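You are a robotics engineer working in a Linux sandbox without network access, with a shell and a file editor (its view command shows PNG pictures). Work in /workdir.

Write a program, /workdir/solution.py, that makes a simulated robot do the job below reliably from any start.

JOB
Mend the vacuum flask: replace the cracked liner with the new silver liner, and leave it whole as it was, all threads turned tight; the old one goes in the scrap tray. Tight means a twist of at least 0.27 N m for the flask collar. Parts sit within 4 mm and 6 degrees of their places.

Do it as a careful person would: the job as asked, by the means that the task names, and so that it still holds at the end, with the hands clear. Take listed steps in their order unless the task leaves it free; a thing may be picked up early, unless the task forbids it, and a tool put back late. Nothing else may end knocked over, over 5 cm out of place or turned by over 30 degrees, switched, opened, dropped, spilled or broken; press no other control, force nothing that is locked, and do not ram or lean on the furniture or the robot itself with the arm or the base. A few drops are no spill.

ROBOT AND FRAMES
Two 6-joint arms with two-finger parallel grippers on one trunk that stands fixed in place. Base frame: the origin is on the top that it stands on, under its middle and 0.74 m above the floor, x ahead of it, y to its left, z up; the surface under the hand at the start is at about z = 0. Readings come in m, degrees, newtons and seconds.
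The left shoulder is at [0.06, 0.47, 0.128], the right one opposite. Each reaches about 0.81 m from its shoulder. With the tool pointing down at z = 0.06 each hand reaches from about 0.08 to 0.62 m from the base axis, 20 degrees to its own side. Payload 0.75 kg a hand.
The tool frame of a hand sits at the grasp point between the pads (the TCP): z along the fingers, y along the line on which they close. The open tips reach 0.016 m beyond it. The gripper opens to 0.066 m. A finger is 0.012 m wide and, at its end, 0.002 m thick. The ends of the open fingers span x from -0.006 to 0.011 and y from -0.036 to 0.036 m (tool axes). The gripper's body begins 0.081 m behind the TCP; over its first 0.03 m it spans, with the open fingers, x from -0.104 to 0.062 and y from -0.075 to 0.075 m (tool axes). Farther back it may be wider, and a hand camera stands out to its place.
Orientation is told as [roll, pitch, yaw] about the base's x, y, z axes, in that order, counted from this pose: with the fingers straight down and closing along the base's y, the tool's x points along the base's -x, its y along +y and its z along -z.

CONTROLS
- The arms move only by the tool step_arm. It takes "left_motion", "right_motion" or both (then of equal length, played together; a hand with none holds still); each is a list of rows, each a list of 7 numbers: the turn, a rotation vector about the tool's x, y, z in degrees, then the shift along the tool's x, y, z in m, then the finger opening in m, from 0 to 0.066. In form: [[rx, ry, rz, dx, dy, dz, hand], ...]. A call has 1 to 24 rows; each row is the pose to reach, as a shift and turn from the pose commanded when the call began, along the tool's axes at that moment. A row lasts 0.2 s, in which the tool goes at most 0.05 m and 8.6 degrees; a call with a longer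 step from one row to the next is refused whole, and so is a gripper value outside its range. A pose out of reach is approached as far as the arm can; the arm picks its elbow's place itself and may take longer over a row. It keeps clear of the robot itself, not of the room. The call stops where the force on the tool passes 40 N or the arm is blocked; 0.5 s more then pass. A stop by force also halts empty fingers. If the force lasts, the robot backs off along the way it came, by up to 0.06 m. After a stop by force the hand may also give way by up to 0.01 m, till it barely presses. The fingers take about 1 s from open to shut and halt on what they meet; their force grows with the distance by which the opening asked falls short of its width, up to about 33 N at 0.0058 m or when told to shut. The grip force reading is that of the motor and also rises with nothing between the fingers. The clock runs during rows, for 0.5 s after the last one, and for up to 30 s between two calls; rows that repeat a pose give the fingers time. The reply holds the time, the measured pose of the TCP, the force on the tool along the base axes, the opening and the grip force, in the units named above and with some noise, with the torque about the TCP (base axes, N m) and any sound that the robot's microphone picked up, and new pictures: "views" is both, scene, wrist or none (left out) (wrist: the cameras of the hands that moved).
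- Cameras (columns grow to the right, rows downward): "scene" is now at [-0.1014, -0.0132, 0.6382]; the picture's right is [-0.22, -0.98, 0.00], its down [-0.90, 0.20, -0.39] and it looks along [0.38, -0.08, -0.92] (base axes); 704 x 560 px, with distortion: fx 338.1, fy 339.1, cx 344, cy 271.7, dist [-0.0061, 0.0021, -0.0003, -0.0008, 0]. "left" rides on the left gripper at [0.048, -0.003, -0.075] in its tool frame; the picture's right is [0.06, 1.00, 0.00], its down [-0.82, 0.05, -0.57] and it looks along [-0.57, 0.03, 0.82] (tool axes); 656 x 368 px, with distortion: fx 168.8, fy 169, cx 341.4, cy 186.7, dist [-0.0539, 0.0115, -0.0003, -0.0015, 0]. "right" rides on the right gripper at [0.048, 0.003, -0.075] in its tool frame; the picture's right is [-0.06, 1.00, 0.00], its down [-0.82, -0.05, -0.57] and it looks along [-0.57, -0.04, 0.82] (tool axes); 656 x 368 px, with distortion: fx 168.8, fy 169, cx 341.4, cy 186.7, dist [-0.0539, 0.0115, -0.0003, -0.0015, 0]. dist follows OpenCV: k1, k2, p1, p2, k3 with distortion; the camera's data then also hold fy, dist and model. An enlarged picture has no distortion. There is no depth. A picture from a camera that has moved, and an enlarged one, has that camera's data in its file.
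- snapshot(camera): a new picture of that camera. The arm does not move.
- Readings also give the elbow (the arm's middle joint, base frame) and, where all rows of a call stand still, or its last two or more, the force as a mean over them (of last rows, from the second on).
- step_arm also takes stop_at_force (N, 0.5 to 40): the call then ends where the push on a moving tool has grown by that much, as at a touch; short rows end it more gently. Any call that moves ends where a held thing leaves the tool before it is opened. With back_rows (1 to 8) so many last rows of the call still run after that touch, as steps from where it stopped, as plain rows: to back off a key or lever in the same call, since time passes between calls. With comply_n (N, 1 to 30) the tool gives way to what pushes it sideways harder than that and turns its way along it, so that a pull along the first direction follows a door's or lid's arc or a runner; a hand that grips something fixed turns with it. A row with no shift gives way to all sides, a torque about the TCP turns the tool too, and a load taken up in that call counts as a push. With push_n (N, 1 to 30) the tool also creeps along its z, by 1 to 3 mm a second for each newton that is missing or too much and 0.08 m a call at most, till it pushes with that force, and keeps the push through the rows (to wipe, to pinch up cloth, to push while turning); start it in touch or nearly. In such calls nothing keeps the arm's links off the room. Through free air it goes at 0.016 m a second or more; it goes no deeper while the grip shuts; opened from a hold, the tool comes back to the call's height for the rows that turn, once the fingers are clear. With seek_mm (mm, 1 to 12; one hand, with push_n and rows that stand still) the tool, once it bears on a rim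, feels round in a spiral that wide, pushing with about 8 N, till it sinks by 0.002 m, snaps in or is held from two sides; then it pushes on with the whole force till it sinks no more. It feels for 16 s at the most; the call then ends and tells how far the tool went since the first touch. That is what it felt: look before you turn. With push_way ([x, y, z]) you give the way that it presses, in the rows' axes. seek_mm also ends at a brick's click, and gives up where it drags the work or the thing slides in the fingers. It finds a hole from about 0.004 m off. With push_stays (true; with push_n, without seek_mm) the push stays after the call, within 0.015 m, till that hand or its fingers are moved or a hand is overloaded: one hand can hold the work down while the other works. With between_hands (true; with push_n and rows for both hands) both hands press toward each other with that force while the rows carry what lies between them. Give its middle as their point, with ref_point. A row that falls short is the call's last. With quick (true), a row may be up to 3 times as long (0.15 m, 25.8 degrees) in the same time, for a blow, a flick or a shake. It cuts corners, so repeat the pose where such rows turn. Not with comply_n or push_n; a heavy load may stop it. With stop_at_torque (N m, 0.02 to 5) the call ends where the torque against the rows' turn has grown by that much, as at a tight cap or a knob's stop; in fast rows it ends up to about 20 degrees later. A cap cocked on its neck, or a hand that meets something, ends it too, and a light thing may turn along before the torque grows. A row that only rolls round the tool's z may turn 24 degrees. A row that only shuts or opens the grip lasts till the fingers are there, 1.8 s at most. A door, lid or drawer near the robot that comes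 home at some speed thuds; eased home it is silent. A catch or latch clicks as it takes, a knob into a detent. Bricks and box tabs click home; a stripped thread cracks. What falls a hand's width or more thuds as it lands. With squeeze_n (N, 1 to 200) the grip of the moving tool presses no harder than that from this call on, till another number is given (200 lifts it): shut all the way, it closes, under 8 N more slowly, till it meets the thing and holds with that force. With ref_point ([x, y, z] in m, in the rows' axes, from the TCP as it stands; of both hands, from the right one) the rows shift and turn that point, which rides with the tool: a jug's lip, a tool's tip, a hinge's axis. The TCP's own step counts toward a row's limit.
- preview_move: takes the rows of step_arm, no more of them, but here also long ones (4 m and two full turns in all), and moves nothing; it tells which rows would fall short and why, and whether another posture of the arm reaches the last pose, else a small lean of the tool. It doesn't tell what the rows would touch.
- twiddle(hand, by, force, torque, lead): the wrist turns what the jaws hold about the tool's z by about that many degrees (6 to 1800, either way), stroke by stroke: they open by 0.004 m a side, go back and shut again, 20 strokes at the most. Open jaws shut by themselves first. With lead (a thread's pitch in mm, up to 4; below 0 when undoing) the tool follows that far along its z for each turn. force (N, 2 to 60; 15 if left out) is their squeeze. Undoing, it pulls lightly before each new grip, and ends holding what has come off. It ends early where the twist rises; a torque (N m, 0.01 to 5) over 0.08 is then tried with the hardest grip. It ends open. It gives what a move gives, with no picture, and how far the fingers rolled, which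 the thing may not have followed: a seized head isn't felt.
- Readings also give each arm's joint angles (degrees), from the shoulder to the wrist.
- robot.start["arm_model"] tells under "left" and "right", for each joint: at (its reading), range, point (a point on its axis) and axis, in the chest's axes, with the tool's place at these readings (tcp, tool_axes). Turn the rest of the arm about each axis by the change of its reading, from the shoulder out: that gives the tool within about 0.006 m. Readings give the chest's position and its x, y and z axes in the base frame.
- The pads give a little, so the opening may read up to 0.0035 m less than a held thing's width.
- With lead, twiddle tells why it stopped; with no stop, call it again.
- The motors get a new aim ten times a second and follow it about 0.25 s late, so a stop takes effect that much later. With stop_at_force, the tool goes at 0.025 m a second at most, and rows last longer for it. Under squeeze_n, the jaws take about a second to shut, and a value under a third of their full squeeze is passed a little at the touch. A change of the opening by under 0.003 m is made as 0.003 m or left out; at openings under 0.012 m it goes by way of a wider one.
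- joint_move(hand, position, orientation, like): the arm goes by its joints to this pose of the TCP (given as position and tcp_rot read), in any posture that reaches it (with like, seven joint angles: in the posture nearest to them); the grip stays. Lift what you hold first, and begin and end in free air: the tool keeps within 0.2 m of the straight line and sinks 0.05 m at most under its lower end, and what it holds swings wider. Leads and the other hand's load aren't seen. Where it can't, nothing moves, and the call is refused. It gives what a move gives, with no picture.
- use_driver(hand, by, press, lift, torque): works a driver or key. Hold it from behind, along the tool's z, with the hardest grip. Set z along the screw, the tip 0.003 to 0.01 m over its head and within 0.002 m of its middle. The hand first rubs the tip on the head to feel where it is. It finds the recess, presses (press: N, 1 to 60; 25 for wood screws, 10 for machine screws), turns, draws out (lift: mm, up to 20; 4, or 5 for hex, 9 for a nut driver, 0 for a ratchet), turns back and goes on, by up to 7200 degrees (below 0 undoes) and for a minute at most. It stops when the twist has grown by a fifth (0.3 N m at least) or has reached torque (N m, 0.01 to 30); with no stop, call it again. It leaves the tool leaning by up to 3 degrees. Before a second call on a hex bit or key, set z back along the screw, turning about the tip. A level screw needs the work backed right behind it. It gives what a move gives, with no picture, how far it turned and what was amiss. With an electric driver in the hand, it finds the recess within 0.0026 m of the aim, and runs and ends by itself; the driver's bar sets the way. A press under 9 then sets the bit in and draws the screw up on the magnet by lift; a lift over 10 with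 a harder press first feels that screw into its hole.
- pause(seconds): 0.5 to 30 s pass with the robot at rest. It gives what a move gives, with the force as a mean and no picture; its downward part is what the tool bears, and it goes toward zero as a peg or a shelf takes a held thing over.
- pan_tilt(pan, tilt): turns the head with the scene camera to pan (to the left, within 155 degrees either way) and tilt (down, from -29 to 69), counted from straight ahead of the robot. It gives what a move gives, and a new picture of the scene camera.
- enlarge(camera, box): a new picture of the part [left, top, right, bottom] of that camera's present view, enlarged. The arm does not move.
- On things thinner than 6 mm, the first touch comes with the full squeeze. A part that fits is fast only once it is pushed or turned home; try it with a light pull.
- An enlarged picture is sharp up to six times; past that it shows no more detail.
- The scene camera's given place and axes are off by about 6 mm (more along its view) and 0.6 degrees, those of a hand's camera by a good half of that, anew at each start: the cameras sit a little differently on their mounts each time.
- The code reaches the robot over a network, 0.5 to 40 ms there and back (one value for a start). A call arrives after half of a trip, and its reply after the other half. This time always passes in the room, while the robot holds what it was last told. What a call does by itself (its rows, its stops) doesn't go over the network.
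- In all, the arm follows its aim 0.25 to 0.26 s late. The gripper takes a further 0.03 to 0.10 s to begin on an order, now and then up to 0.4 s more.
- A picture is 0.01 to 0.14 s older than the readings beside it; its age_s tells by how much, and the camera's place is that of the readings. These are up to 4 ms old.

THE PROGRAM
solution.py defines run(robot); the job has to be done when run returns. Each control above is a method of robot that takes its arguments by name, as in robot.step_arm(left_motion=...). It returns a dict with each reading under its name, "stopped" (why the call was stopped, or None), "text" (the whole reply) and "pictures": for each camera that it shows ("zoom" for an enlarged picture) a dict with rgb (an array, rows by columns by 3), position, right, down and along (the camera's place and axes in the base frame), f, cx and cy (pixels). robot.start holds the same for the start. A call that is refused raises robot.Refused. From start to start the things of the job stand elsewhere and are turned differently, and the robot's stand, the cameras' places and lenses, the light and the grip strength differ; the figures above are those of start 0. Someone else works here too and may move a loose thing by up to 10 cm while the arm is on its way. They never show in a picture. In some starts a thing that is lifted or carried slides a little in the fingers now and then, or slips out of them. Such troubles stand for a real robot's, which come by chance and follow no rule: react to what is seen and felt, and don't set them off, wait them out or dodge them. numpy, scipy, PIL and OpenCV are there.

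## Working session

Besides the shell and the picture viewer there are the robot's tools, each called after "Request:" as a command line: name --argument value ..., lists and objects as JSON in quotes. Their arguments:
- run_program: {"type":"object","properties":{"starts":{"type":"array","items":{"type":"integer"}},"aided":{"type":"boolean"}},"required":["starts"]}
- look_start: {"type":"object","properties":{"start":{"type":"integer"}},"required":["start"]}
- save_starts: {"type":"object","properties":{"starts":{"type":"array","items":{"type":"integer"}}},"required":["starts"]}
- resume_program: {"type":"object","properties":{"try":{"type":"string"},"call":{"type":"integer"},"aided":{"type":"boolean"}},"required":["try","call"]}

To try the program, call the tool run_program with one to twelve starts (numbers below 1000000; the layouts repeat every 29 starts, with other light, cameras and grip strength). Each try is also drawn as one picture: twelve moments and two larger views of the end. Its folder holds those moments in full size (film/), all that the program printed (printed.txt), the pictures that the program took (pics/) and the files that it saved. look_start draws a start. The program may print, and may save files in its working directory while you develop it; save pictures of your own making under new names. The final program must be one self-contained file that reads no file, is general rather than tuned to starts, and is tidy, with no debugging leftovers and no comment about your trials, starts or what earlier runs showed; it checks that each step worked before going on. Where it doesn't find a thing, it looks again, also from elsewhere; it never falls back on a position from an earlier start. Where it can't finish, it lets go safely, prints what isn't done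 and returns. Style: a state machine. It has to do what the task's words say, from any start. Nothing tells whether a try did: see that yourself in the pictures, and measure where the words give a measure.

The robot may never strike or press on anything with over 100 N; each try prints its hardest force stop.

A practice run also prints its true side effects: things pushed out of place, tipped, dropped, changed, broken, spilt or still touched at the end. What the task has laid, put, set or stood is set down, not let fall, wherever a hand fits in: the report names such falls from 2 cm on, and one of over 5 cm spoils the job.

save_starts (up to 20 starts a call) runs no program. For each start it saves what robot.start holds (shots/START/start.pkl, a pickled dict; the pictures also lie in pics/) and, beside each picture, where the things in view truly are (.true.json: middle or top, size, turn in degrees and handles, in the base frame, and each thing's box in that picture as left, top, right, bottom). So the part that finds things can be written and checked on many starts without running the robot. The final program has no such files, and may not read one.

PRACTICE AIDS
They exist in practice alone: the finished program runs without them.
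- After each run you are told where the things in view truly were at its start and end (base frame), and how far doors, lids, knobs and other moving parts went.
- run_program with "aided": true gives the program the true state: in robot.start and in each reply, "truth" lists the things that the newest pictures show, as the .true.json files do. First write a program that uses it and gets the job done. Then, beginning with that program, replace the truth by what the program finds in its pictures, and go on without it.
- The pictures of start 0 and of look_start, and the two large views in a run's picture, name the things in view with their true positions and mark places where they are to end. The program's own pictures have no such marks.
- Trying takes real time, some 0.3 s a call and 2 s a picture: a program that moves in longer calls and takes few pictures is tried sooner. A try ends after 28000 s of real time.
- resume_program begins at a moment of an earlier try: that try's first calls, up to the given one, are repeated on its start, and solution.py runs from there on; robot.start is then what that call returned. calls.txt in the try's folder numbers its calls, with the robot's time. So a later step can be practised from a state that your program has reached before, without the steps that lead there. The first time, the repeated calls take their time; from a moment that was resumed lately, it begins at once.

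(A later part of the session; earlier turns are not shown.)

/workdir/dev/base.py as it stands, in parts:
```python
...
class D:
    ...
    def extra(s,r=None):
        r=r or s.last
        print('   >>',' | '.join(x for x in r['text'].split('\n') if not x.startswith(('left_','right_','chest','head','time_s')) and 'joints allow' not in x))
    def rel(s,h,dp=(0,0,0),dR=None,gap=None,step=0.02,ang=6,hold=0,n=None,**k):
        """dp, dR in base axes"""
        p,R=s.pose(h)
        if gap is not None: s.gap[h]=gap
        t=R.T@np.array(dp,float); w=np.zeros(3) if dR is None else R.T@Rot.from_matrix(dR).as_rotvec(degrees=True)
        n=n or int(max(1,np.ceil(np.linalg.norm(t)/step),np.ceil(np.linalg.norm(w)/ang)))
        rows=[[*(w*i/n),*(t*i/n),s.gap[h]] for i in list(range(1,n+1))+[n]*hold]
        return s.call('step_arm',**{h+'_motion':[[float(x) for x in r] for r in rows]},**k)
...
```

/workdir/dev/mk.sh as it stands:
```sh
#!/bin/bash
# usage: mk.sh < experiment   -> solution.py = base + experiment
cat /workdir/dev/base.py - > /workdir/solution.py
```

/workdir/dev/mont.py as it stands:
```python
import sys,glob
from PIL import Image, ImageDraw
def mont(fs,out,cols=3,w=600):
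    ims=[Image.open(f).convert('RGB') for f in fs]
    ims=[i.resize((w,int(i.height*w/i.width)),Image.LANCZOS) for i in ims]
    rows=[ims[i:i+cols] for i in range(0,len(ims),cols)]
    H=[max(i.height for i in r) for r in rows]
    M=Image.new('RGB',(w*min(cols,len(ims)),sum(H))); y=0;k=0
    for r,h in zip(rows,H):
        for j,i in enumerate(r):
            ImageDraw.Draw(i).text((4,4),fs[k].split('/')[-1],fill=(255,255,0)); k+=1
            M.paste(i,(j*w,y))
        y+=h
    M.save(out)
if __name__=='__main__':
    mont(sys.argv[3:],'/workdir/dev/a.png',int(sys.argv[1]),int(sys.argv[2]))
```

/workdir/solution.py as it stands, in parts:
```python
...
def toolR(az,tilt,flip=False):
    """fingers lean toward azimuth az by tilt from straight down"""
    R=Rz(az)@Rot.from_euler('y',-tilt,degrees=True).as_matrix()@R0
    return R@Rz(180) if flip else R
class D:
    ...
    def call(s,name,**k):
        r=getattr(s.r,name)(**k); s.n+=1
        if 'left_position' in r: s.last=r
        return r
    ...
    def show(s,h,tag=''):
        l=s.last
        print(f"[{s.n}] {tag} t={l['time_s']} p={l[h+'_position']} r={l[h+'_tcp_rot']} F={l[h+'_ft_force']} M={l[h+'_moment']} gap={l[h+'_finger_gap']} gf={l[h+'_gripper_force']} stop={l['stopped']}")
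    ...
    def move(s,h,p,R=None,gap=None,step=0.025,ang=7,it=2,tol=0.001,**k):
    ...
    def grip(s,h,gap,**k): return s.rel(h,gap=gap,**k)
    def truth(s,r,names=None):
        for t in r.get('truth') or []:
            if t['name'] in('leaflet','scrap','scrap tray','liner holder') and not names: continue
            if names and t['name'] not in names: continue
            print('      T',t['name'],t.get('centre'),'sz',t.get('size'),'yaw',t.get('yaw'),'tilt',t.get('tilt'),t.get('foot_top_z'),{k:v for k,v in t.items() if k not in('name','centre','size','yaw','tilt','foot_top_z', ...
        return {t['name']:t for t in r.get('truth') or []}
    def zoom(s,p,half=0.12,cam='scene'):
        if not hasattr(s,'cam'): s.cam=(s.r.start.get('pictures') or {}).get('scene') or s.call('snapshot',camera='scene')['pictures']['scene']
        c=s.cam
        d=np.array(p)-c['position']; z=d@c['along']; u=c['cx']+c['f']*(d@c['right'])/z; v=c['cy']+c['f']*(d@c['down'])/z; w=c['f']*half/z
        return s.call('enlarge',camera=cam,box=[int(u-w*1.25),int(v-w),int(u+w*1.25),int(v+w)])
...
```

View /workdir/dev/b.png

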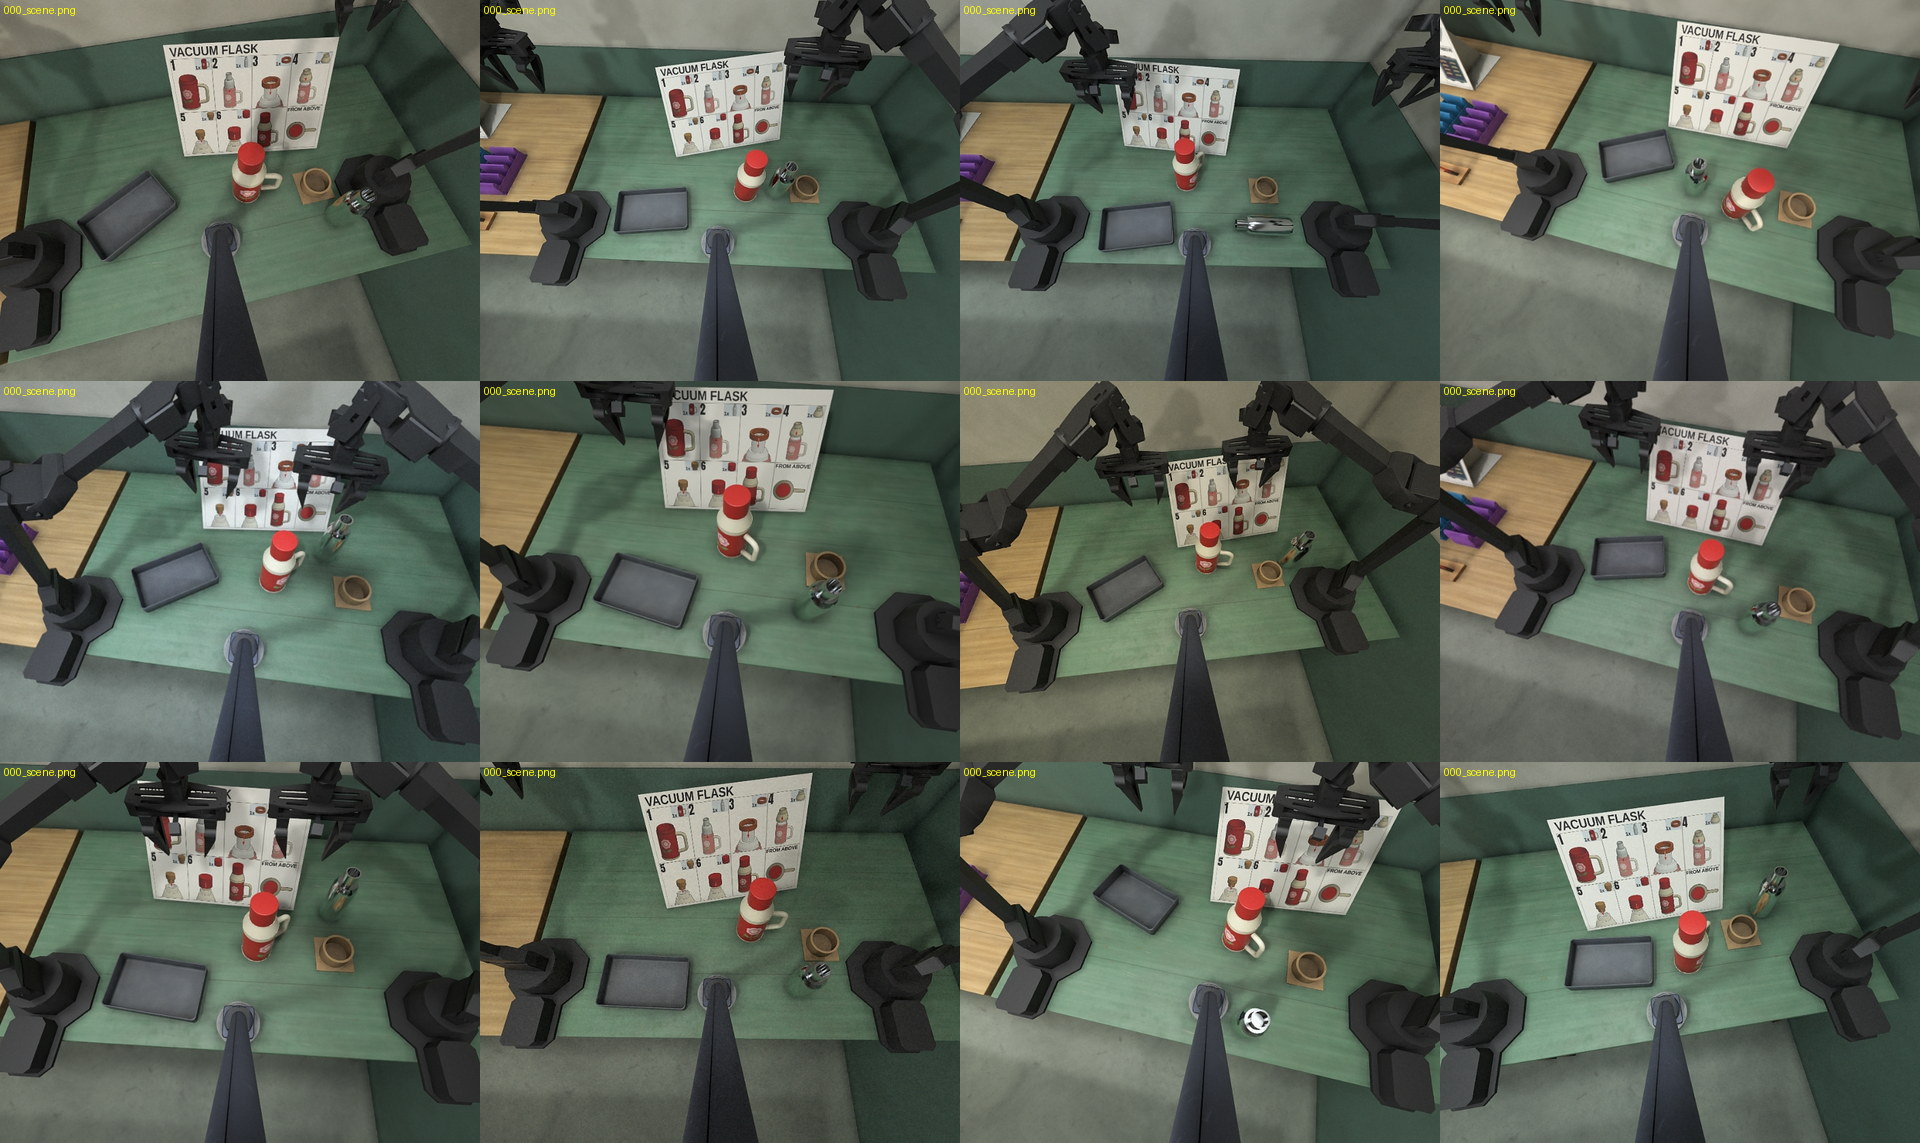

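View /workdir/dev/a.png

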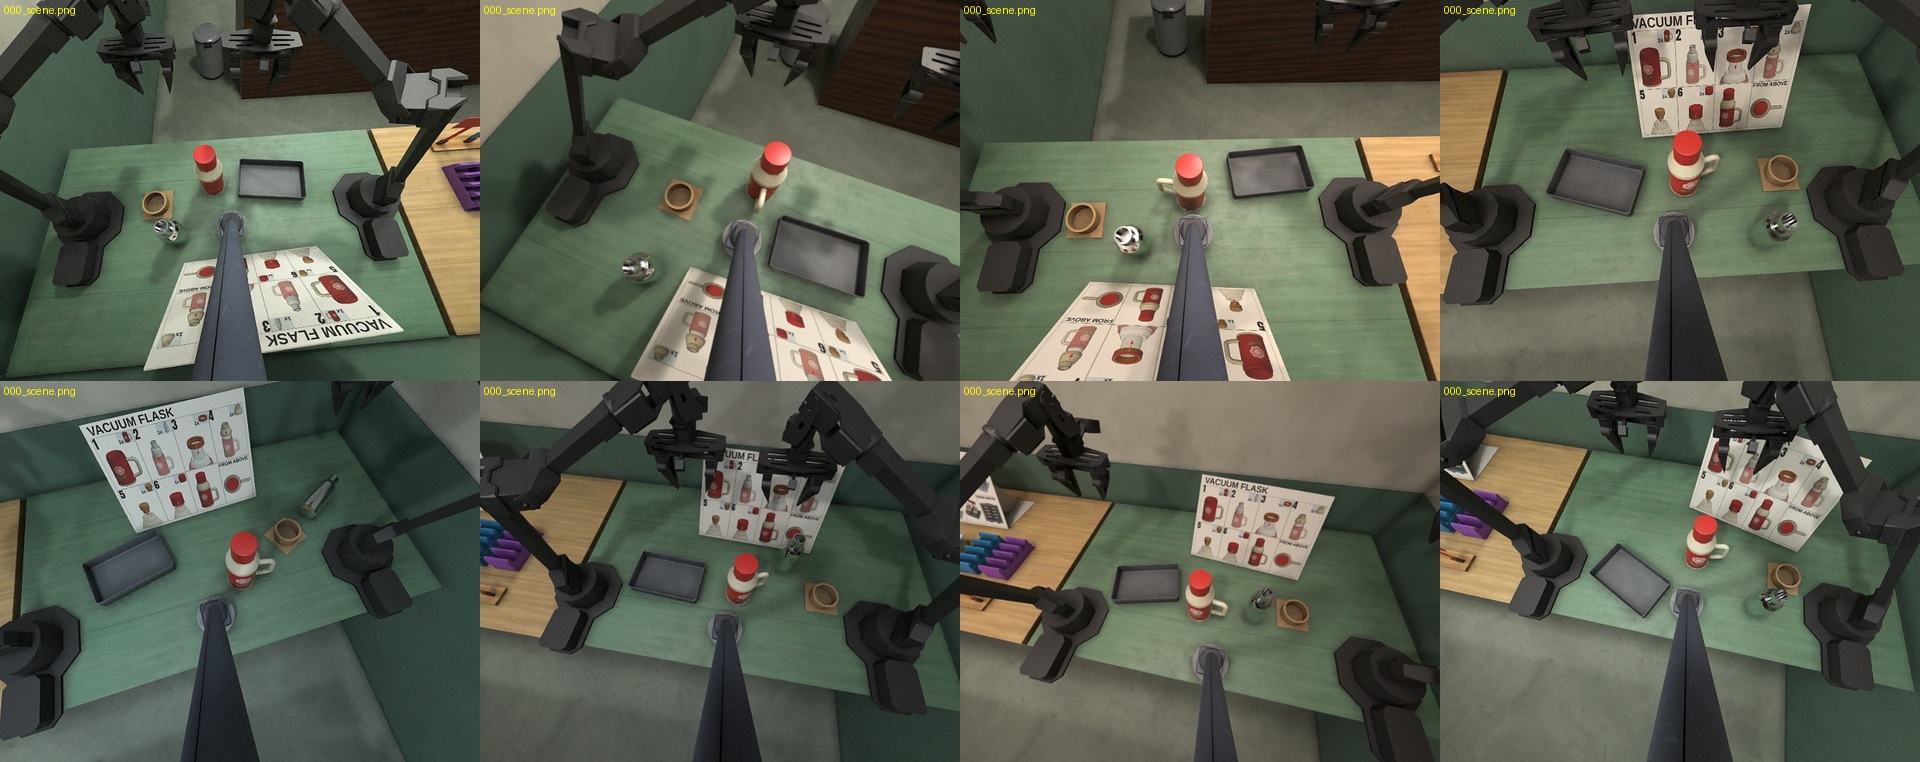

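```bash
cd /workdir; cat runs/014_start0/solution.py 2>/dev/null | tail -40; ls runs/014_start0; dev/mk.sh <<'EOF'
def run(robot):
    d=D.__new__(D); d.r=robot; d.n=0; d.v=False
    d.last=robot.pause(seconds=0.5); d.gap={'left':0.0,'right':0.0}
    h='right'; R=toolR(0,0); F=np.array([.152,-.081,.17])
    def look(p=F,half=.07,names=None): return d.truth(d.zoom(p,half),names)
    d.move(h,[.1468,-.0836,.25],R,it=1); d.show(h); look()
    d.move(h,[.1468,-.0836,.177],R,it=1); d.show(h); look()
    d.grip(h,.066); d.move(h,[.1468,-.0836,.26],R,it=1); look()
    d.move(h,[.16,-.25,.28],R,it=1); d.move(h,[.30,-.45,.28],R,it=1)
    d.move(h,[.3596,-.5803,.06],R); d.move(h,[.3596,-.5803,.0195],R); d.show(h)
    S=np.array([.362,-.582,.02]); look(S,.06)
    d.call('snapshot',camera='right')
    d.grip(h,.049); d.show(h,'seal gripped'); look(S,.06)
    d.move(h,[.3596,-.5803,.10],R,it=1); d.show(h); look(S+[0,0,.07],.06)
    d.call('enlarge',camera='right',box=[261,110,421,200])
    d.move(h,[.30,-.45,.28],R,it=1); d.move(h,[.16,-.25,.28],R,it=1); d.move(h,[.1468,-.0836,.24],R); d.show(h)
    d.move(h,[.1468,-.0836,.215],R); d.show(h); look()
    d.call('enlarge',camera='right',box=[261,110,421,200])
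EOF
```

```text
            n=max(np.linalg.norm(dp)/step,np.linalg.norm(rv)/ang); f=min(1,22/max(n,1e-6))
            r=s.rel(h,dp*f,Rot.from_rotvec(rv*f,degrees=True).as_matrix(),gap,step,ang,**k)
            if s.v: s.show(h,'  mv')
            if r['stopped']: s.show(h,'STOP'); s.extra(); break
            if f==1: j+=1
    def grip(s,h,gap,**k): return s.rel(h,gap=gap,**k)
    def truth(s,r,names=None):
        for t in r.get('truth') or []:
            if t['name'] in('leaflet','scrap','scrap tray','liner holder') and not names: continue
            if names and t['name'] not in names: continue
            print('      T',t['name'],t.get('centre'),'sz',t.get('size'),'yaw',t.get('yaw'),'tilt',t.get('tilt'),t.get('foot_top_z'),{k:v for k,v in t.items() if k not in('name','centre','size','yaw','tilt','foot_top_z','box','handles')} or '')
        return {t['name']:t for t in r.get('truth') or []}
    def zoom(s,p,half=0.12,cam='scene'):
        if not hasattr(s,'cam'): s.cam=(s.r.start.get('pictures') or {}).get('scene') or s.call('snapshot',camera='scene')['pictures']['scene']
        c=s.cam
        d=np.array(p)-c['position']; z=d@c['along']; u=c['cx']+c['f']*(d@c['right'])/z; v=c['cy']+c['f']*(d@c['down'])/z; w=c['f']*half/z
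        return s.call('enlarge',camera=cam,box=[int(u-w*1.25),int(v-w),int(u+w*1.25),int(v+w)])
def run(robot):
    d=D(robot); h='right'; L='left'; d.gap[L]=0
    c=np.array([0.148,-0.084,0]); N=['flask casing','cracked liner','rubber seal']
    d.move(h,c+[0,0,0.172],toolR(0,0),it=2,step=0.008); d.show(h)
    d.grip(h,0,squeeze_n=6); d.show(h)
    d.truth(d.zoom(c+[0,0,0.16],0.06),N)
    for i in range(3):
        d.rel(h,[0,0,0.016],step=0.004); d.show(h); d.extra()
        d.truth(d.zoom(c+[0,0,0.17],0.06),N)
    d.move(h,[0.15,-0.2,0.23],it=1); d.move(h,[0.2,-0.45,0.23],it=1)
    d.zoom(c+[0,0,0.155],0.06)
    d.move(h,[0.36,-0.58,0.15],toolR(0,0),it=1)
    d.move(h,[0.36,-0.58,0.04],toolR(0,0),it=2)
    d.call('enlarge',camera=h,box=[240,70,440,230])
    d.move(h,[0.36,-0.58,0.018],toolR(0,0),it=1,step=0.004); d.show(h,'seal down')
    d.grip(h,0.066,squeeze_n=200); d.extra()
    d.move(h,[0.36,-0.58,0.07],it=1); d.truth(d.call('enlarge',camera=h,box=[240,50,440,210]),['rubber seal'])
    d.move(h,[0.3,-0.55,0.2],it=1);d.move(h,[0.2,-0.45,0.24],it=1);d.move(h,[0.15,-0.2,0.24],it=1)
    d.move(h,c+[0,0,0.23],toolR(0,0),it=2)
    d.move(h,c+[0,0,0.178],toolR(0,0),it=2,step=0.008); d.grip(h,0); d.show(h)
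    for i in range(3):
        d.rel(h,[0,0,0.05],step=0.008); d.show(h); d.extra()
        d.truth(d.zoom(c+[0,0,0.17+0.03*i],0.12),N[:2])
calls.txt
film
film.png
pics
printed.txt
solution.py
```

Request:
resume_program --try "runs/014_start0" --call 211 --aided true

```text
start 0: the program ran to its end; ended at 353 s after 30 calls; force stops 0; side effects: vf seal is still touched; vf case is still touched; picture: runs/019_start0/film.png
truly, at the start (base frame, m): flask casing middle [0.126, -0.126, 0.068], turned -105.0 degrees; new silver liner middle [0.0, -0.33, 0.088], turned 3.0 degrees; flask collar middle [0.133, -0.102, 0.157], turned -105.0 degrees; flask cup middle [0.133, -0.102, 0.194], turned -105.0 degrees; scrap top [0.128, 0.231, 0.004], turned -60.0 degrees; leaflet middle [0.348, -0.162, 0.133], turned -99.0 degrees; liner holder middle [0.102, -0.3, 0.02], turned -90.0 degrees
truly, at the end (base frame, m): flask casing middle [0.15, -0.055, 0.068], turned 93.0 degrees; new silver liner middle [0.0, -0.33, 0.088], turned 3.0 degrees; rubber seal middle [0.153, -0.079, 0.195], turned 95.0 degrees; cork middle [0.275, -0.573, 0.018], turned 88.0 degrees; flask collar middle [0.384, -0.471, 0.034], turned -13.0 degrees; flask cup middle [0.28, -0.473, 0.024], turned -109.0 degrees; cracked liner middle [0.152, -0.078, 0.1], turned 94.0 degrees; scrap top [0.128, 0.231, 0.004], turned -60.0 degrees; scrap tray middle [0.128, 0.231, 0.02], turned -60.0 degrees; leaflet middle [0.369, -0.173, 0.133], turned -93.0 degrees; liner holder middle [0.102, -0.3, 0.02], turned -90.0 degrees
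, 2.1] M=[0.0, 0.0, -0.02] gap=0.0492 gf=0.8 stop=None
      T flask casing [0.15, -0.055, 0.068] sz [0.132, 0.082, 0.135] yaw 93.0 tilt 0 [0.0, 0.135] 
      T new silver liner [0.0, -0.33, 0.088] sz [0.064, 0.064, 0.176] yaw 3.0 tilt 0 [0.0, 0.176] 
      T rubber seal [0.361, -0.582, 0.006] sz [0.052, 0.052, 0.012] yaw 97.0 tilt 0 [0.0, 0.012] 
      T cork [0.275, -0.573, 0.018] sz [0.035, 0.035, 0.036] yaw 88.0 tilt 0 [0.0, 0.036] 
      T flask collar [0.384, -0.471, 0.034] sz [0.085, 0.083, 0.067] yaw -13.0 tilt 0 [0.0, 0.067] 
      T flask cup [0.28, -0.473, 0.024] sz [0.059, 0.058, 0.047] yaw -109.0 tilt 0 [0.0, 0.047] 
      T cracked liner [0.152, -0.078, 0.1] sz [0.064, 0.064, 0.176] yaw 94.0 tilt 0 [0.012, 0.188] 
[19]  t=343.6 p=[0.3564, -0.5796, 0.0886] r=[0.5, 1.6, 0.1] F=[-0.1, -0.1, -4.9] M=[-0.15, -0.2, 0.01] gap=0.0492 gf=0.4 stop=None
      T flask casing [0.15, -0.055, 0.068] sz [0.132, 0.082, 0.135] yaw 93.0 tilt 0 [0.0, 0.135] 
      T new silver liner [0.0, -0.33, 0.088] sz [0.064, 0.064, 0.176] yaw 3.0 tilt 0 [0.0, 0.176] 
      T rubber seal [0.358, -0.582, 0.077] sz [0.052, 0.052, 0.012] yaw 96.0 tilt 1 [0.07, 0.083] 
      T cork [0.275, -0.573, 0.018] sz [0.035, 0.035, 0.036] yaw 88.0 tilt 0 [0.0, 0.036] 
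      T flask collar [0.384, -0.471, 0.034] sz [0.085, 0.083, 0.067] yaw -13.0 tilt 0 [0.0, 0.067] 
      T flask cup [0.28, -0.473, 0.024] sz [0.059, 0.058, 0.047] yaw -109.0 tilt 0 [0.0, 0.047] 
      T cracked liner [0.152, -0.078, 0.1] sz [0.064, 0.064, 0.176] yaw 94.0 tilt 0 [0.012, 0.188] 
[25]  t=351.6 p=[0.1468, -0.0803, 0.2421] r=[0.1, 0.0, 0.1] F=[-0.7, -3.7, 0.0] M=[-0.19, -0.04, -0.02] gap=0.0492 gf=1.0 stop=None
[27]  t=353.3 p=[0.147, -0.0821, 0.2088] r=[-0.6, 0.2, 0.0] F=[1.9, 10.2, 3.3] M=[-0.23, 0.06, -0.03] gap=0.0492 gf=0.8 stop=None
      T flask casing [0.15, -0.055, 0.068] sz [0.132, 0.082, 0.135] yaw 93.0 tilt 0 [0.0, 0.135] 
      T new silver liner [0.0, -0.33, 0.088] sz [0.064, 0.064, 0.176] yaw 3.0 tilt 0 [0.0, 0.176] 
      T rubber seal [0.153, -0.079, 0.195] sz [0.052, 0.052, 0.012] yaw 95.0 tilt 3 [0.187, 0.203] 
      T cork [0.275, -0.573, 0.018] sz [0.035, 0.035, 0.036] yaw 88.0 tilt 0 [0.0, 0.036] 
      T flask collar [0.384, -0.471, 0.034] sz [0.085, 0.083, 0.067] yaw -13.0 tilt 0 [0.0, 0.067] 
      T flask cup [0.28, -0.473, 0.024] sz [0.059, 0.058, 0.047] yaw -109.0 tilt 0 [0.0, 0.047] 
      T cracked liner [0.152, -0.078, 0.1] sz [0.064, 0.064, 0.176] yaw 94.0 tilt 0 [0.012, 0.188]
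```

```bash
cd /workdir; grep -v "new silver\|cork\|collar\|cup" runs/019_start0/printed.txt; ls runs/019_start0/pics/*.png; tail -4 runs/019_start0/calls.txt; python3 dev/mont.py 3 640 $(ls runs/019_start0/pics/*.png | tail -6)
```

```text
[1]  t=323.0 p=[0.148, -0.0795, 0.2401] r=[-1.8, 0.3, -0.2] F=[1.9, 9.9, 3.0] M=[-0.21, 0.15, 0.01] gap=0.035 gf=32.4 stop=None
      T flask casing [0.15, -0.055, 0.068] sz [0.132, 0.082, 0.135] yaw 93.0 tilt 0 [0.0, 0.135] 
      T rubber seal [0.361, -0.582, 0.006] sz [0.052, 0.052, 0.012] yaw 96.0 tilt 0 [0.0, 0.012] 
      T cracked liner [0.152, -0.078, 0.162] sz [0.064, 0.064, 0.176] yaw 93.0 tilt 1 [0.073, 0.251] 
[4]  t=324.2 p=[0.1467, -0.0829, 0.178] r=[-0.1, -0.1, -0.1] F=[2.1, 8.7, 1.0] M=[-0.32, 0.08, 0.01] gap=0.035 gf=32.8 stop=None
      T flask casing [0.15, -0.055, 0.068] sz [0.132, 0.082, 0.135] yaw 93.0 tilt 0 [0.0, 0.135] 
      T rubber seal [0.361, -0.582, 0.006] sz [0.052, 0.052, 0.012] yaw 96.0 tilt 0 [0.0, 0.012] 
      T cracked liner [0.152, -0.079, 0.1] sz [0.064, 0.064, 0.176] yaw 94.0 tilt 1 [0.012, 0.189] 
      T flask casing [0.15, -0.055, 0.068] sz [0.132, 0.082, 0.135] yaw 93.0 tilt 0 [0.0, 0.135] 
      T rubber seal [0.361, -0.582, 0.006] sz [0.052, 0.052, 0.012] yaw 96.0 tilt 0 [0.0, 0.012] 
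      T cracked liner [0.152, -0.078, 0.1] sz [0.064, 0.064, 0.176] yaw 94.0 tilt 0 [0.012, 0.188] 
[14]  t=336.5 p=[0.3592, -0.5807, 0.0189] r=[-0.1, -0.1, 0.0] F=[1.5, -1.4, 3.6] M=[0.06, 0.26, 0.01] gap=0.066 gf=0.0 stop=None
      T flask casing [0.15, -0.055, 0.068] sz [0.132, 0.082, 0.135] yaw 93.0 tilt 0 [0.0, 0.135] 
      T rubber seal [0.361, -0.582, 0.006] sz [0.052, 0.052, 0.012] yaw 96.0 tilt 0 [0.0, 0.012] 
      T cracked liner [0.152, -0.078, 0.1] sz [0.064, 0.064, 0.176] yaw 94.0 tilt 0 [0.012, 0.188] 
[17] seal gripped t=342.2 p=[0.3582, -0.5802, 0.018] r=[0.0, 0.1, 0.2] F=[-1.2, -1.2, 2.1] M=[0.0, 0.0, -0.02] gap=0.0492 gf=0.8 stop=None
      T flask casing [0.15, -0.055, 0.068] sz [0.132, 0.082, 0.135] yaw 93.0 tilt 0 [0.0, 0.135] 
      T rubber seal [0.361, -0.582, 0.006] sz [0.052, 0.052, 0.012] yaw 97.0 tilt 0 [0.0, 0.012] 
      T cracked liner [0.152, -0.078, 0.1] sz [0.064, 0.064, 0.176] yaw 94.0 tilt 0 [0.012, 0.188] 
[19]  t=343.6 p=[0.3564, -0.5796, 0.0886] r=[0.5, 1.6, 0.1] F=[-0.1, -0.1, -4.9] M=[-0.15, -0.2, 0.01] gap=0.0492 gf=0.4 stop=None
      T flask casing [0.15, -0.055, 0.068] sz [0.132, 0.082, 0.135] yaw 93.0 tilt 0 [0.0, 0.135] 
      T rubber seal [0.358, -0.582, 0.077] sz [0.052, 0.052, 0.012] yaw 96.0 tilt 1 [0.07, 0.083] 
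      T cracked liner [0.152, -0.078, 0.1] sz [0.064, 0.064, 0.176] yaw 94.0 tilt 0 [0.012, 0.188] 
[25]  t=351.6 p=[0.1468, -0.0803, 0.2421] r=[0.1, 0.0, 0.1] F=[-0.7, -3.7, 0.0] M=[-0.19, -0.04, -0.02] gap=0.0492 gf=1.0 stop=None
[27]  t=353.3 p=[0.147, -0.0821, 0.2088] r=[-0.6, 0.2, 0.0] F=[1.9, 10.2, 3.3] M=[-0.23, 0.06, -0.03] gap=0.0492 gf=0.8 stop=None
      T flask casing [0.15, -0.055, 0.068] sz [0.132, 0.082, 0.135] yaw 93.0 tilt 0 [0.0, 0.135] 
      T rubber seal [0.153, -0.079, 0.195] sz [0.052, 0.052, 0.012] yaw 95.0 tilt 3 [0.187, 0.203] 
      T cracked liner [0.152, -0.078, 0.1] sz [0.064, 0.064, 0.176] yaw 94.0 tilt 0 [0.012, 0.188] 
runs/019_start0/pics/257_zoom.png
runs/019_start0/pics/260_scene.png
runs/019_start0/pics/261_zoom.png
runs/019_start0/pics/263_zoom.png
runs/019_start0/pics/266_zoom.png
runs/019_start0/pics/273_zoom.png
runs/019_start0/pics/274_right.png
runs/019_start0/pics/277_zoom.png
runs/019_start0/pics/279_zoom.png
runs/019_start0/pics/280_zoom.png
runs/019_start0/pics/287_zoom.png
runs/019_start0/pics/288_zoom.png
238 352.6 s step_arm
239 353.3 s step_arm
240 353.3 s enlarge
241 353.4 s enlarge
```

View /workdir/dev/a.png

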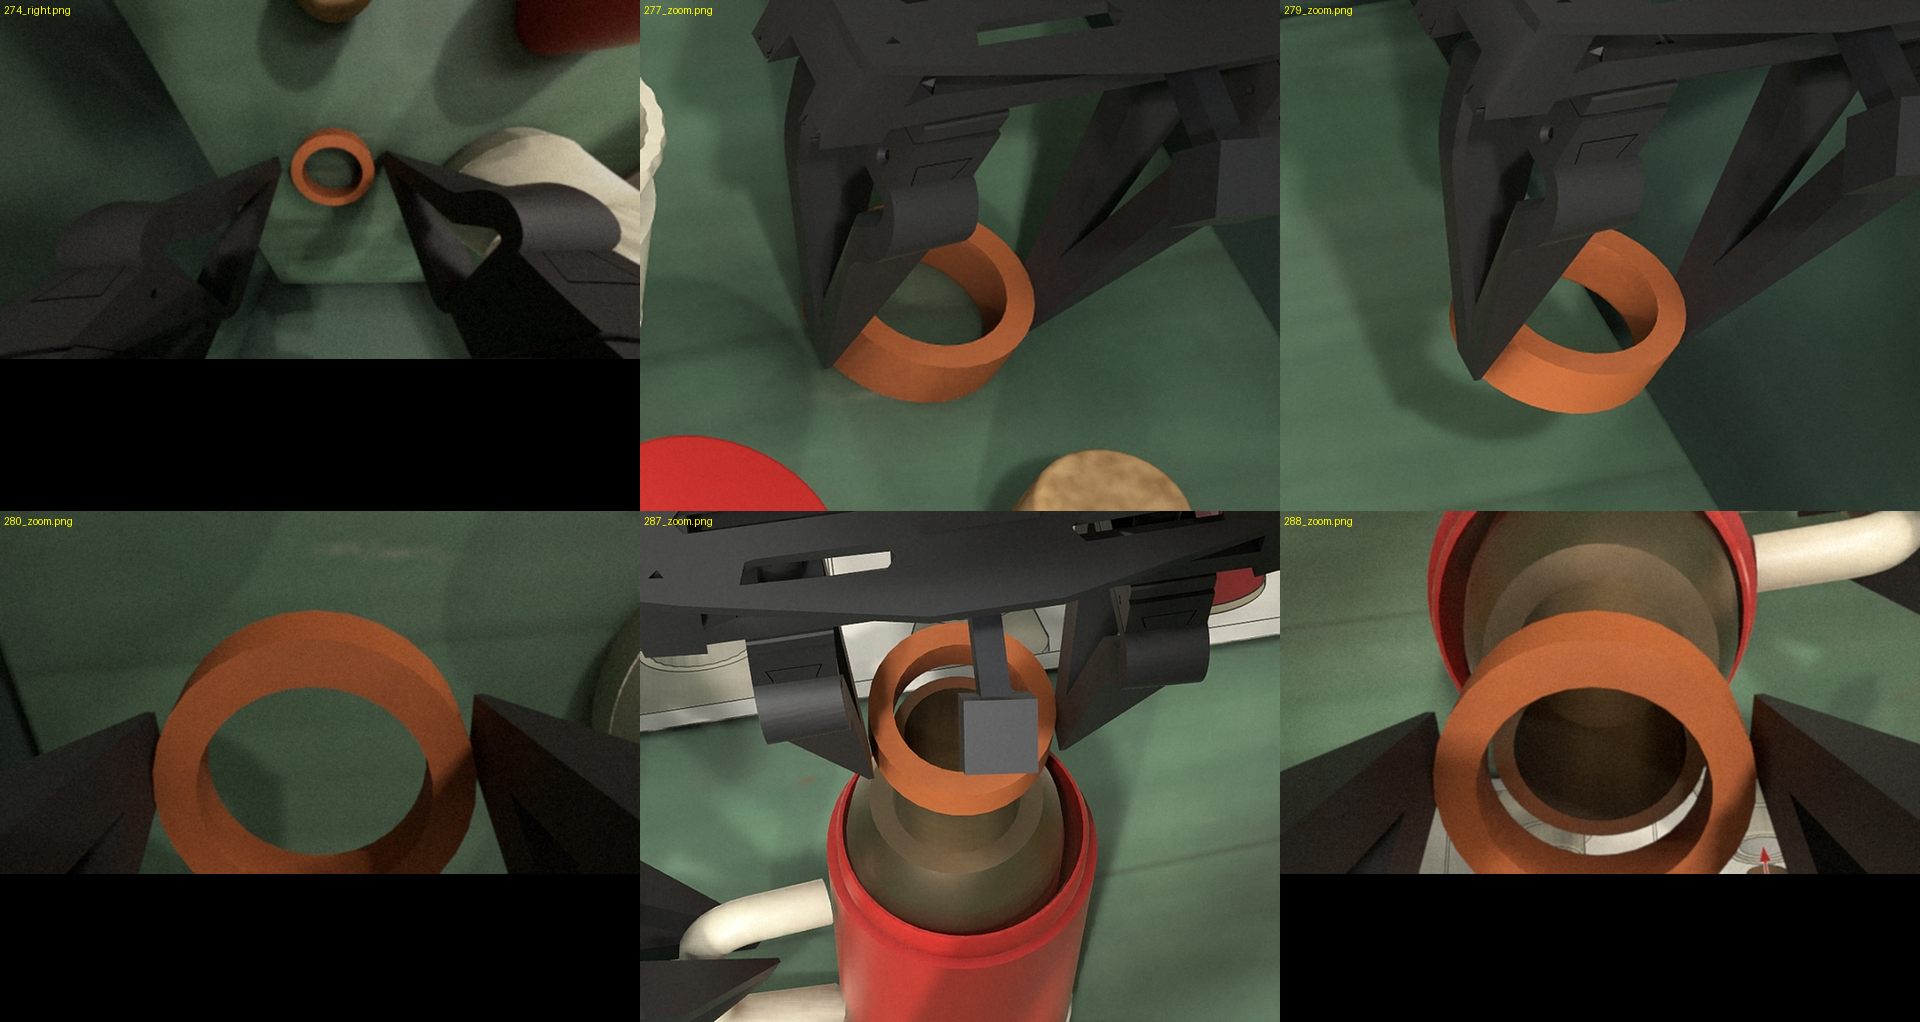

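```bash
cd /workdir; cat >> dev/base.py <<'EOF'
def boot(robot,gaps):
    d=D.__new__(D); d.r=robot; d.n=0; d.v=False
    d.last=robot.pause(seconds=0.5); d.gap=gaps
    return d
EOF
dev/mk.sh <<'EOF'
def run(robot):
    d=boot(robot,{'left':0.0,'right':0.049})
    h='right'; R=toolR(0,0); F=np.array([.152,-.081,.17])
    def look(names,p=F,half=.07): return d.truth(d.zoom(p,half),names)
    for i in range(4):
        d.rel(h,[0,0,-.0095],step=.002); d.show(h); d.extra(); look(['rubber seal'])
    d.grip(h,.066); d.extra(); d.move(h,[.1468,-.0836,.26],R,it=1); look(['rubber seal','cracked liner'])
    d.move(h,[.16,-.25,.28],R,it=1); d.move(h,[.30,-.45,.28],R,it=1)
    C=np.array([.384,-.471,.04])
    d.move(h,[.381,-.470,.12],R); d.move(h,[.381,-.470,.066],R); d.show(h)
    d.grip(h,0); d.show(h,'collar gripped'); look(['flask collar'],C,.07)
    d.move(h,[.381,-.470,.16],R,it=1); d.move(h,[.25,-.45,.29],R,it=1); d.move(h,[.15,-.25,.29],R,it=1)
    d.move(h,[.1468,-.0836,.28],R); d.move(h,[.1468,-.0836,.262],R);d.show(h); look(['flask collar','flask casing','cracked liner'],F+[0,0,.02],.09)
EOF
```

```text
(no output)
```

Request:
resume_program --try "runs/019_start0" --call 241 --aided true

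```text
start 0: the program ran to its end; ended at 384 s after 29 calls; force stops 0; side effects: vf collar is still touched; vf case is still touched; picture: runs/020_start0/film.png
truly, at the start (base frame, m): flask casing middle [0.126, -0.126, 0.068], turned -105.0 degrees; new silver liner middle [0.0, -0.33, 0.088], turned 3.0 degrees; flask collar middle [0.133, -0.102, 0.157], turned -105.0 degrees; flask cup middle [0.133, -0.102, 0.194], turned -105.0 degrees; scrap top [0.128, 0.231, 0.004], turned -60.0 degrees; leaflet middle [0.348, -0.162, 0.133], turned -99.0 degrees; liner holder middle [0.102, -0.3, 0.02], turned -90.0 degrees
truly, at the end (base frame, m): flask casing middle [0.15, -0.055, 0.068], turned 93.0 degrees; new silver liner middle [0.0, -0.33, 0.088], turned 3.0 degrees; rubber seal middle [0.152, -0.078, 0.16], turned 93.0 degrees; cork middle [0.275, -0.573, 0.018], turned 88.0 degrees; flask collar middle [0.153, -0.079, 0.229], turned -15.0 degrees; flask cup middle [0.28, -0.473, 0.024], turned -109.0 degrees; cracked liner middle [0.152, -0.078, 0.1], turned 94.0 degrees; scrap top [0.128, 0.231, 0.004], turned -60.0 degrees; scrap tray middle [0.128, 0.231, 0.02], turned -60.0 degrees; leaflet middle [0.369, -0.173, 0.133], turned -93.0 degrees; liner holder middle [0.102, -0.3, 0.02], turned -90.0 degrees
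[1]  t=356.0 p=[0.1471, -0.0823, 0.2019] r=[-0.3, 0.2, 0.0] F=[0.9, 8.5, 3.5] M=[-0.25, 0.05, -0.02] gap=0.0496 gf=2.4 stop=None
   >> 
      T rubber seal [0.153, -0.079, 0.189] sz [0.052, 0.052, 0.012] yaw 94.0 tilt 3 [0.181, 0.197] 
[4]  t=357.6 p=[0.1473, -0.0823, 0.1932] r=[-0.1, 0.1, -0.1] F=[1.4, 7.7, 3.0] M=[-0.23, 0.04, 0.01] gap=0.0502 gf=7.0 stop=None
   >> 
      T rubber seal [0.153, -0.079, 0.18] sz [0.052, 0.052, 0.012] yaw 94.0 tilt 3 [0.172, 0.188] 
[6]  t=359.2 p=[0.1471, -0.0826, 0.185] r=[0.1, 0.1, -0.1] F=[3.0, 7.1, 3.3] M=[-0.24, 0.05, 0.03] gap=0.0502 gf=7.7 stop=None
   >> 
      T rubber seal [0.153, -0.079, 0.172] sz [0.052, 0.052, 0.012] yaw 94.0 tilt 4 [0.164, 0.18] 
[8]  t=360.8 p=[0.1471, -0.0833, 0.176] r=[0.2, 0.1, -0.1] F=[1.2, 6.5, 3.2] M=[-0.22, 0.03, 0.0] gap=0.0502 gf=7.2 stop=None
   >> 
      T rubber seal [0.153, -0.08, 0.163] sz [0.052, 0.052, 0.012] yaw 95.0 tilt 4 [0.155, 0.171] 
   >> 
      T rubber seal [0.152, -0.078, 0.16] sz [0.052, 0.052, 0.012] yaw 93.0 tilt 0 [0.154, 0.166] 
      T cracked liner [0.152, -0.078, 0.1] sz [0.064, 0.064, 0.176] yaw 94.0 tilt 0 [0.012, 0.188] 
[18]  t=372.4 p=[0.3809, -0.4718, 0.0648] r=[-0.1, 0.0, 0.1] F=[-0.4, 0.1, 2.7] M=[-0.01, 0.03, 0.01] gap=0.066 gf=0.1 stop=None
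[19] collar gripped t=374.1 p=[0.3807, -0.4718, 0.0644] r=[-0.1, 0.1, 0.0] F=[-2.8, 0.7, 3.1] M=[0.08, -0.29, 0.02] gap=0.0488 gf=32.9 stop=None
      T flask collar [0.383, -0.473, 0.034] sz [0.085, 0.083, 0.067] yaw -13.0 tilt 0 [0.0, 0.067] 
[27]  t=384.1 p=[0.1475, -0.0834, 0.261] r=[-0.2, -0.1, -0.4] F=[1.8, 8.9, 2.7] M=[0.13, 0.03, 0.03] gap=0.0488 gf=32.6 stop=None
      T flask casing [0.15, -0.055, 0.068] sz [0.132, 0.082, 0.135] yaw 93.0 tilt 0 [0.0, 0.135] 
      T flask collar [0.153, -0.079, 0.229] sz [0.085, 0.083, 0.067] yaw -15.0 tilt 3 [0.192, 0.265] 
      T cracked liner [0.152, -0.078, 0.1] sz [0.064, 0.064, 0.176] yaw 94.0 tilt 0 [0.012, 0.188]
```

```bash
cd /workdir; cat >> dev/base.py <<'EOF'
def roll(d,h,by,dz=0,step=20,**k):
    n=int(np.ceil(abs(by)/step))
    rows=[[0,0,by*i/n,0,0,dz*i/n,d.gap[h]] for i in range(1,n+1)]
    return d.call('step_arm',**{h+'_motion':rows},**k)
EOF
dev/mk.sh <<'EOF'
def run(robot):
    d=boot(robot,{'left':0.0,'right':0.0})
    h='right'; R=toolR(0,0); F=np.array([.152,-.081,.15])
    N=['flask collar','flask casing']
    def look(names=N,p=F,half=.08): return d.truth(d.zoom(p,half),names)
    d.rel(h,[0,0,-.03],step=.004); d.show(h); d.extra(); look(N[:1])
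    d.rel(h,[0,0,-.025],step=.003); d.show(h); d.extra(); look(N[:1])
    d.rel(h,[0,0,-.014],step=.002); d.show(h); d.extra(); look()
    print(d.last['right_joint angles'], [x for x in d.last['text'].split('\n') if 'joints allow' in x])
    for i in range(3):
        roll(d,h,50,dz=.0006,step=10,stop_at_torque=0.3); d.show(h); d.extra(); look()
    print(d.last['right_joint angles'], [x for x in d.last['text'].split('\n') if 'joints allow' in x])
EOF
```

```text
(no output)
```

Request:
resume_program --try "runs/020_start0" --call 270 --aided true

```text
start 0: the program ran to its end; ended at 396 s after 14 calls; force stops 0; side effects: vf collar is still touched; vf case is still touched; picture: runs/021_start0/film.png
truly, at the start (base frame, m): flask casing middle [0.126, -0.126, 0.068], turned -105.0 degrees; new silver liner middle [0.0, -0.33, 0.088], turned 3.0 degrees; flask collar middle [0.133, -0.102, 0.157], turned -105.0 degrees; flask cup middle [0.133, -0.102, 0.194], turned -105.0 degrees; scrap top [0.128, 0.231, 0.004], turned -60.0 degrees; leaflet middle [0.348, -0.162, 0.133], turned -99.0 degrees; liner holder middle [0.102, -0.3, 0.02], turned -90.0 degrees
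truly, at the end (base frame, m): flask casing middle [0.15, -0.056, 0.068], turned 93.0 degrees; new silver liner middle [0.0, -0.33, 0.088], turned 3.0 degrees; rubber seal middle [0.15, -0.08, 0.161], turned 93.0 degrees; cork middle [0.275, -0.573, 0.018], turned 88.0 degrees; flask collar middle [0.15, -0.082, 0.164], turned -105.0 degrees; flask cup middle [0.28, -0.473, 0.024], turned -109.0 degrees; cracked liner middle [0.151, -0.08, 0.101], turned 93.0 degrees; scrap top [0.128, 0.231, 0.004], turned -60.0 degrees; scrap tray middle [0.128, 0.231, 0.02], turned -60.0 degrees; leaflet middle [0.369, -0.173, 0.133], turned -93.0 degrees; liner holder middle [0.102, -0.3, 0.02], turned -90.0 degrees
[1]  t=387.3 p=[0.1472, -0.0853, 0.2317] r=[-0.3, -0.1, -0.4] F=[2.3, 8.7, 4.1] M=[-0.26, 0.05, 0.01] gap=0.0482 gf=31.8 stop=None
   >> 
      T flask collar [0.151, -0.081, 0.199] sz [0.085, 0.083, 0.067] yaw -11.0 tilt 3 [0.163, 0.234] 
[4]  t=389.7 p=[0.1472, -0.0839, 0.2091] r=[0.2, -0.1, -0.3] F=[2.1, 8.8, 2.8] M=[-0.23, 0.04, 0.0] gap=0.0482 gf=31.2 stop=None
   >> 
      T flask collar [0.152, -0.08, 0.176] sz [0.085, 0.083, 0.067] yaw -10.0 tilt 3 [0.14, 0.212] 
[6]  t=391.9 p=[0.1477, -0.0851, 0.1978] r=[0.3, -0.2, -0.4] F=[1.9, 9.7, 7.1] M=[-0.64, 0.15, 0.01] gap=0.0482 gf=31.1 stop=None
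   >> 
      T flask casing [0.15, -0.055, 0.068] sz [0.132, 0.082, 0.135] yaw 93.0 tilt 0 [0.0, 0.136] 
      T flask collar [0.151, -0.081, 0.165] sz [0.085, 0.083, 0.067] yaw -10.0 tilt 0 [0.131, 0.199] 
[77.2, 6.7, 0.0, 87.4, -0.1, 85.5, 77.5] ["right joints allow a turn about the tool's z of: [90.0, -250.0]"]
[8]  t=393.5 p=[0.1469, -0.0849, 0.197] r=[0.6, 0.3, -49.7] F=[1.1, 6.8, 4.9] M=[-0.56, 0.46, 0.07] gap=0.0482 gf=31.2 stop=None
   >> 
      T flask casing [0.15, -0.056, 0.068] sz [0.132, 0.082, 0.135] yaw 93.0 tilt 1 [0.0, 0.137] 
      T flask collar [0.15, -0.082, 0.165] sz [0.085, 0.083, 0.067] yaw -58.0 tilt 1 [0.13, 0.199] 
[10]  t=395.2 p=[0.1475, -0.0849, 0.1966] r=[0.0, 0.7, -95.9] F=[1.4, 6.2, 4.6] M=[-0.34, 0.17, 0.24] gap=0.0482 gf=30.6 stop=None
   >> 
      T flask casing [0.15, -0.056, 0.068] sz [0.132, 0.082, 0.135] yaw 93.0 tilt 1 [0.0, 0.137] 
      T flask collar [0.15, -0.082, 0.164] sz [0.085, 0.083, 0.067] yaw -105.0 tilt 1 [0.13, 0.199] 
[12]  t=396.0 p=[0.1475, -0.0849, 0.1965] r=[0.0, 0.7, -95.9] F=[1.3, 7.4, 6.1] M=[-0.28, 0.24, 0.26] gap=0.0482 gf=30.8 stop=None
   >> right hand out of reach, approached as far as the arm can: row 1 (row 1: joint 6 at its end (1 is at the shoulder); short by 0.001 m and 10.0 degrees)
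      T flask casing [0.15, -0.056, 0.068] sz [0.132, 0.082, 0.135] yaw 93.0 tilt 1 [0.0, 0.137] 
      T flask collar [0.15, -0.082, 0.164] sz [0.085, 0.083, 0.067] yaw -105.0 tilt 1 [0.13, 0.199] 
[77.1, 6.5, 0.0, 87.9, 0.1, 84.8, 173.0] ["right joints allow a turn about the tool's z of: [0.0, -350.0]"]
```

```bash
cd /workdir; dev/mk.sh <<'EOF'
def run(robot):
    d=boot(robot,{'left':0.0,'right':0.0})
    h='right'; R=toolR(0,0); F=np.array([.152,-.081,.15])
    N=['flask collar','flask casing']
    def look(names=N,p=F,half=.08): return d.truth(d.zoom(p,half),names)
    for k in range(2):
        d.grip(h,.066); d.rel(h,[0,0,.004]); d.show(h,'open'); look()
        roll(d,h,-335); d.show(h,'back'); d.extra(); look()
        d.move(h,[.1475,-.084,.198-.004*k],it=1)
        d.grip(h,0); d.show(h,'shut')
        for i in range(4):
            r=roll(d,h,82,dz=.0009,step=10,stop_at_torque=0.3); d.show(h); d.extra(); look()
            if r['stopped']: return
EOF
```

```text
(no output)
```

Request:
resume_program --try "runs/021_start0" --call 284 --aided true

```text
start 0: the program ran to its end; ended at 433 s after 32 calls; force stops 0; side effects: vf collar is still touched; vf case is still touched; picture: runs/022_start0/film.png
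truly, at the start (base frame, m): flask casing middle [0.126, -0.126, 0.068], turned -105.0 degrees; new silver liner middle [0.0, -0.33, 0.088], turned 3.0 degrees; flask collar middle [0.133, -0.102, 0.157], turned -105.0 degrees; flask cup middle [0.133, -0.102, 0.194], turned -105.0 degrees; scrap top [0.128, 0.231, 0.004], turned -60.0 degrees; leaflet middle [0.348, -0.162, 0.133], turned -99.0 degrees; liner holder middle [0.102, -0.3, 0.02], turned -90.0 degrees
truly, at the end (base frame, m): flask casing middle [0.15, -0.055, 0.068], turned 93.0 degrees; new silver liner middle [0.0, -0.33, 0.088], turned 3.0 degrees; rubber seal middle [0.15, -0.079, 0.161], turned 93.0 degrees; cork middle [0.275, -0.573, 0.018], turned 88.0 degrees; flask collar middle [0.15, -0.081, 0.157], turned -7.0 degrees; flask cup middle [0.28, -0.473, 0.024], turned -109.0 degrees; cracked liner middle [0.151, -0.079, 0.101], turned 93.0 degrees; scrap top [0.128, 0.231, 0.004], turned -60.0 degrees; scrap tray middle [0.128, 0.231, 0.02], turned -60.0 degrees; leaflet middle [0.369, -0.173, 0.133], turned -93.0 degrees; liner holder middle [0.102, -0.3, 0.02], turned -90.0 degrees
 tilt 1 [0.0, 0.137] 
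      T flask collar [0.149, -0.081, 0.161] sz [0.085, 0.083, 0.067] yaw -70.0 tilt 1 [0.126, 0.195] 
[18] open t=417.1 p=[0.147, -0.0845, 0.1996] r=[-0.1, 0.6, -91.3] F=[-1.4, -6.2, -5.0] M=[0.24, -0.04, 0.04] gap=0.0659 gf=0.0 stop=None
      T flask casing [0.151, -0.055, 0.068] sz [0.132, 0.082, 0.135] yaw 93.0 tilt 0 [0.0, 0.136] 
      T flask collar [0.151, -0.081, 0.16] sz [0.085, 0.083, 0.067] yaw -70.0 tilt 0 [0.126, 0.194] 
[20] back t=421.1 p=[0.1474, -0.0849, 0.2] r=[-0.2, 0.6, -117.3] F=[0.6, 0.6, -0.3] M=[-0.12, 0.08, -0.01] gap=0.0659 gf=0.1 stop=None
   >> 
      T flask casing [0.151, -0.055, 0.068] sz [0.132, 0.082, 0.135] yaw 93.0 tilt 0 [0.0, 0.136] 
      T flask collar [0.151, -0.081, 0.16] sz [0.085, 0.083, 0.067] yaw -70.0 tilt 0 [0.126, 0.194] 
[23] shut t=423.5 p=[0.149, -0.0826, 0.1984] r=[-0.2, 1.3, -116.7] F=[2.1, 6.3, 9.6] M=[-0.31, 0.23, 0.03] gap=0.0479 gf=32.8 stop=None
[24]  t=425.9 p=[0.1502, -0.0853, 0.1968] r=[-0.8, 0.3, 161.9] F=[1.8, 0.4, 7.9] M=[-0.86, 0.26, 0.07] gap=0.0479 gf=33.2 stop=None
   >> 
      T flask casing [0.15, -0.055, 0.068] sz [0.132, 0.082, 0.135] yaw 93.0 tilt 0 [0.0, 0.135] 
      T flask collar [0.151, -0.08, 0.159] sz [0.085, 0.083, 0.067] yaw -150.0 tilt 0 [0.125, 0.193] 
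[26]  t=428.3 p=[0.1486, -0.0848, 0.196] r=[-0.1, -0.8, 79.9] F=[1.1, 1.0, 7.6] M=[-0.4, 0.25, 0.06] gap=0.048 gf=32.9 stop=None
   >> 
      T flask casing [0.15, -0.054, 0.068] sz [0.132, 0.082, 0.135] yaw 93.0 tilt 0 [0.0, 0.136] 
      T flask collar [0.152, -0.079, 0.158] sz [0.085, 0.083, 0.067] yaw 127.0 tilt 1 [0.124, 0.192] 
[28]  t=430.6 p=[0.1475, -0.0843, 0.1954] r=[0.8, -0.2, -1.9] F=[1.2, 2.9, 8.1] M=[-0.99, 0.01, 0.1] gap=0.0478 gf=33.1 stop=None
   >> 
      T flask casing [0.151, -0.055, 0.068] sz [0.132, 0.082, 0.135] yaw 93.0 tilt 0 [0.0, 0.135] 
      T flask collar [0.152, -0.08, 0.157] sz [0.085, 0.083, 0.067] yaw 46.0 tilt 0 [0.124, 0.191] 
[30]  t=432.8 p=[0.1462, -0.084, 0.1953] r=[0.5, 0.7, -55.2] F=[1.0, 1.1, 0.8] M=[0.02, 0.1, -0.37] gap=0.0479 gf=32.9 stop=stopped in row 7 (right hand): the torque grew by the amount asked; the commanded pose is now the measured one
   >> stopped in row 7 (right hand): the torque grew by the amount asked; the commanded pose is now the measured one
      T flask casing [0.15, -0.055, 0.068] sz [0.132, 0.082, 0.135] yaw 93.0 tilt 1 [0.0, 0.137] 
      T flask collar [0.15, -0.081, 0.157] sz [0.085, 0.083, 0.067] yaw -7.0 tilt 1 [0.123, 0.192]
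```

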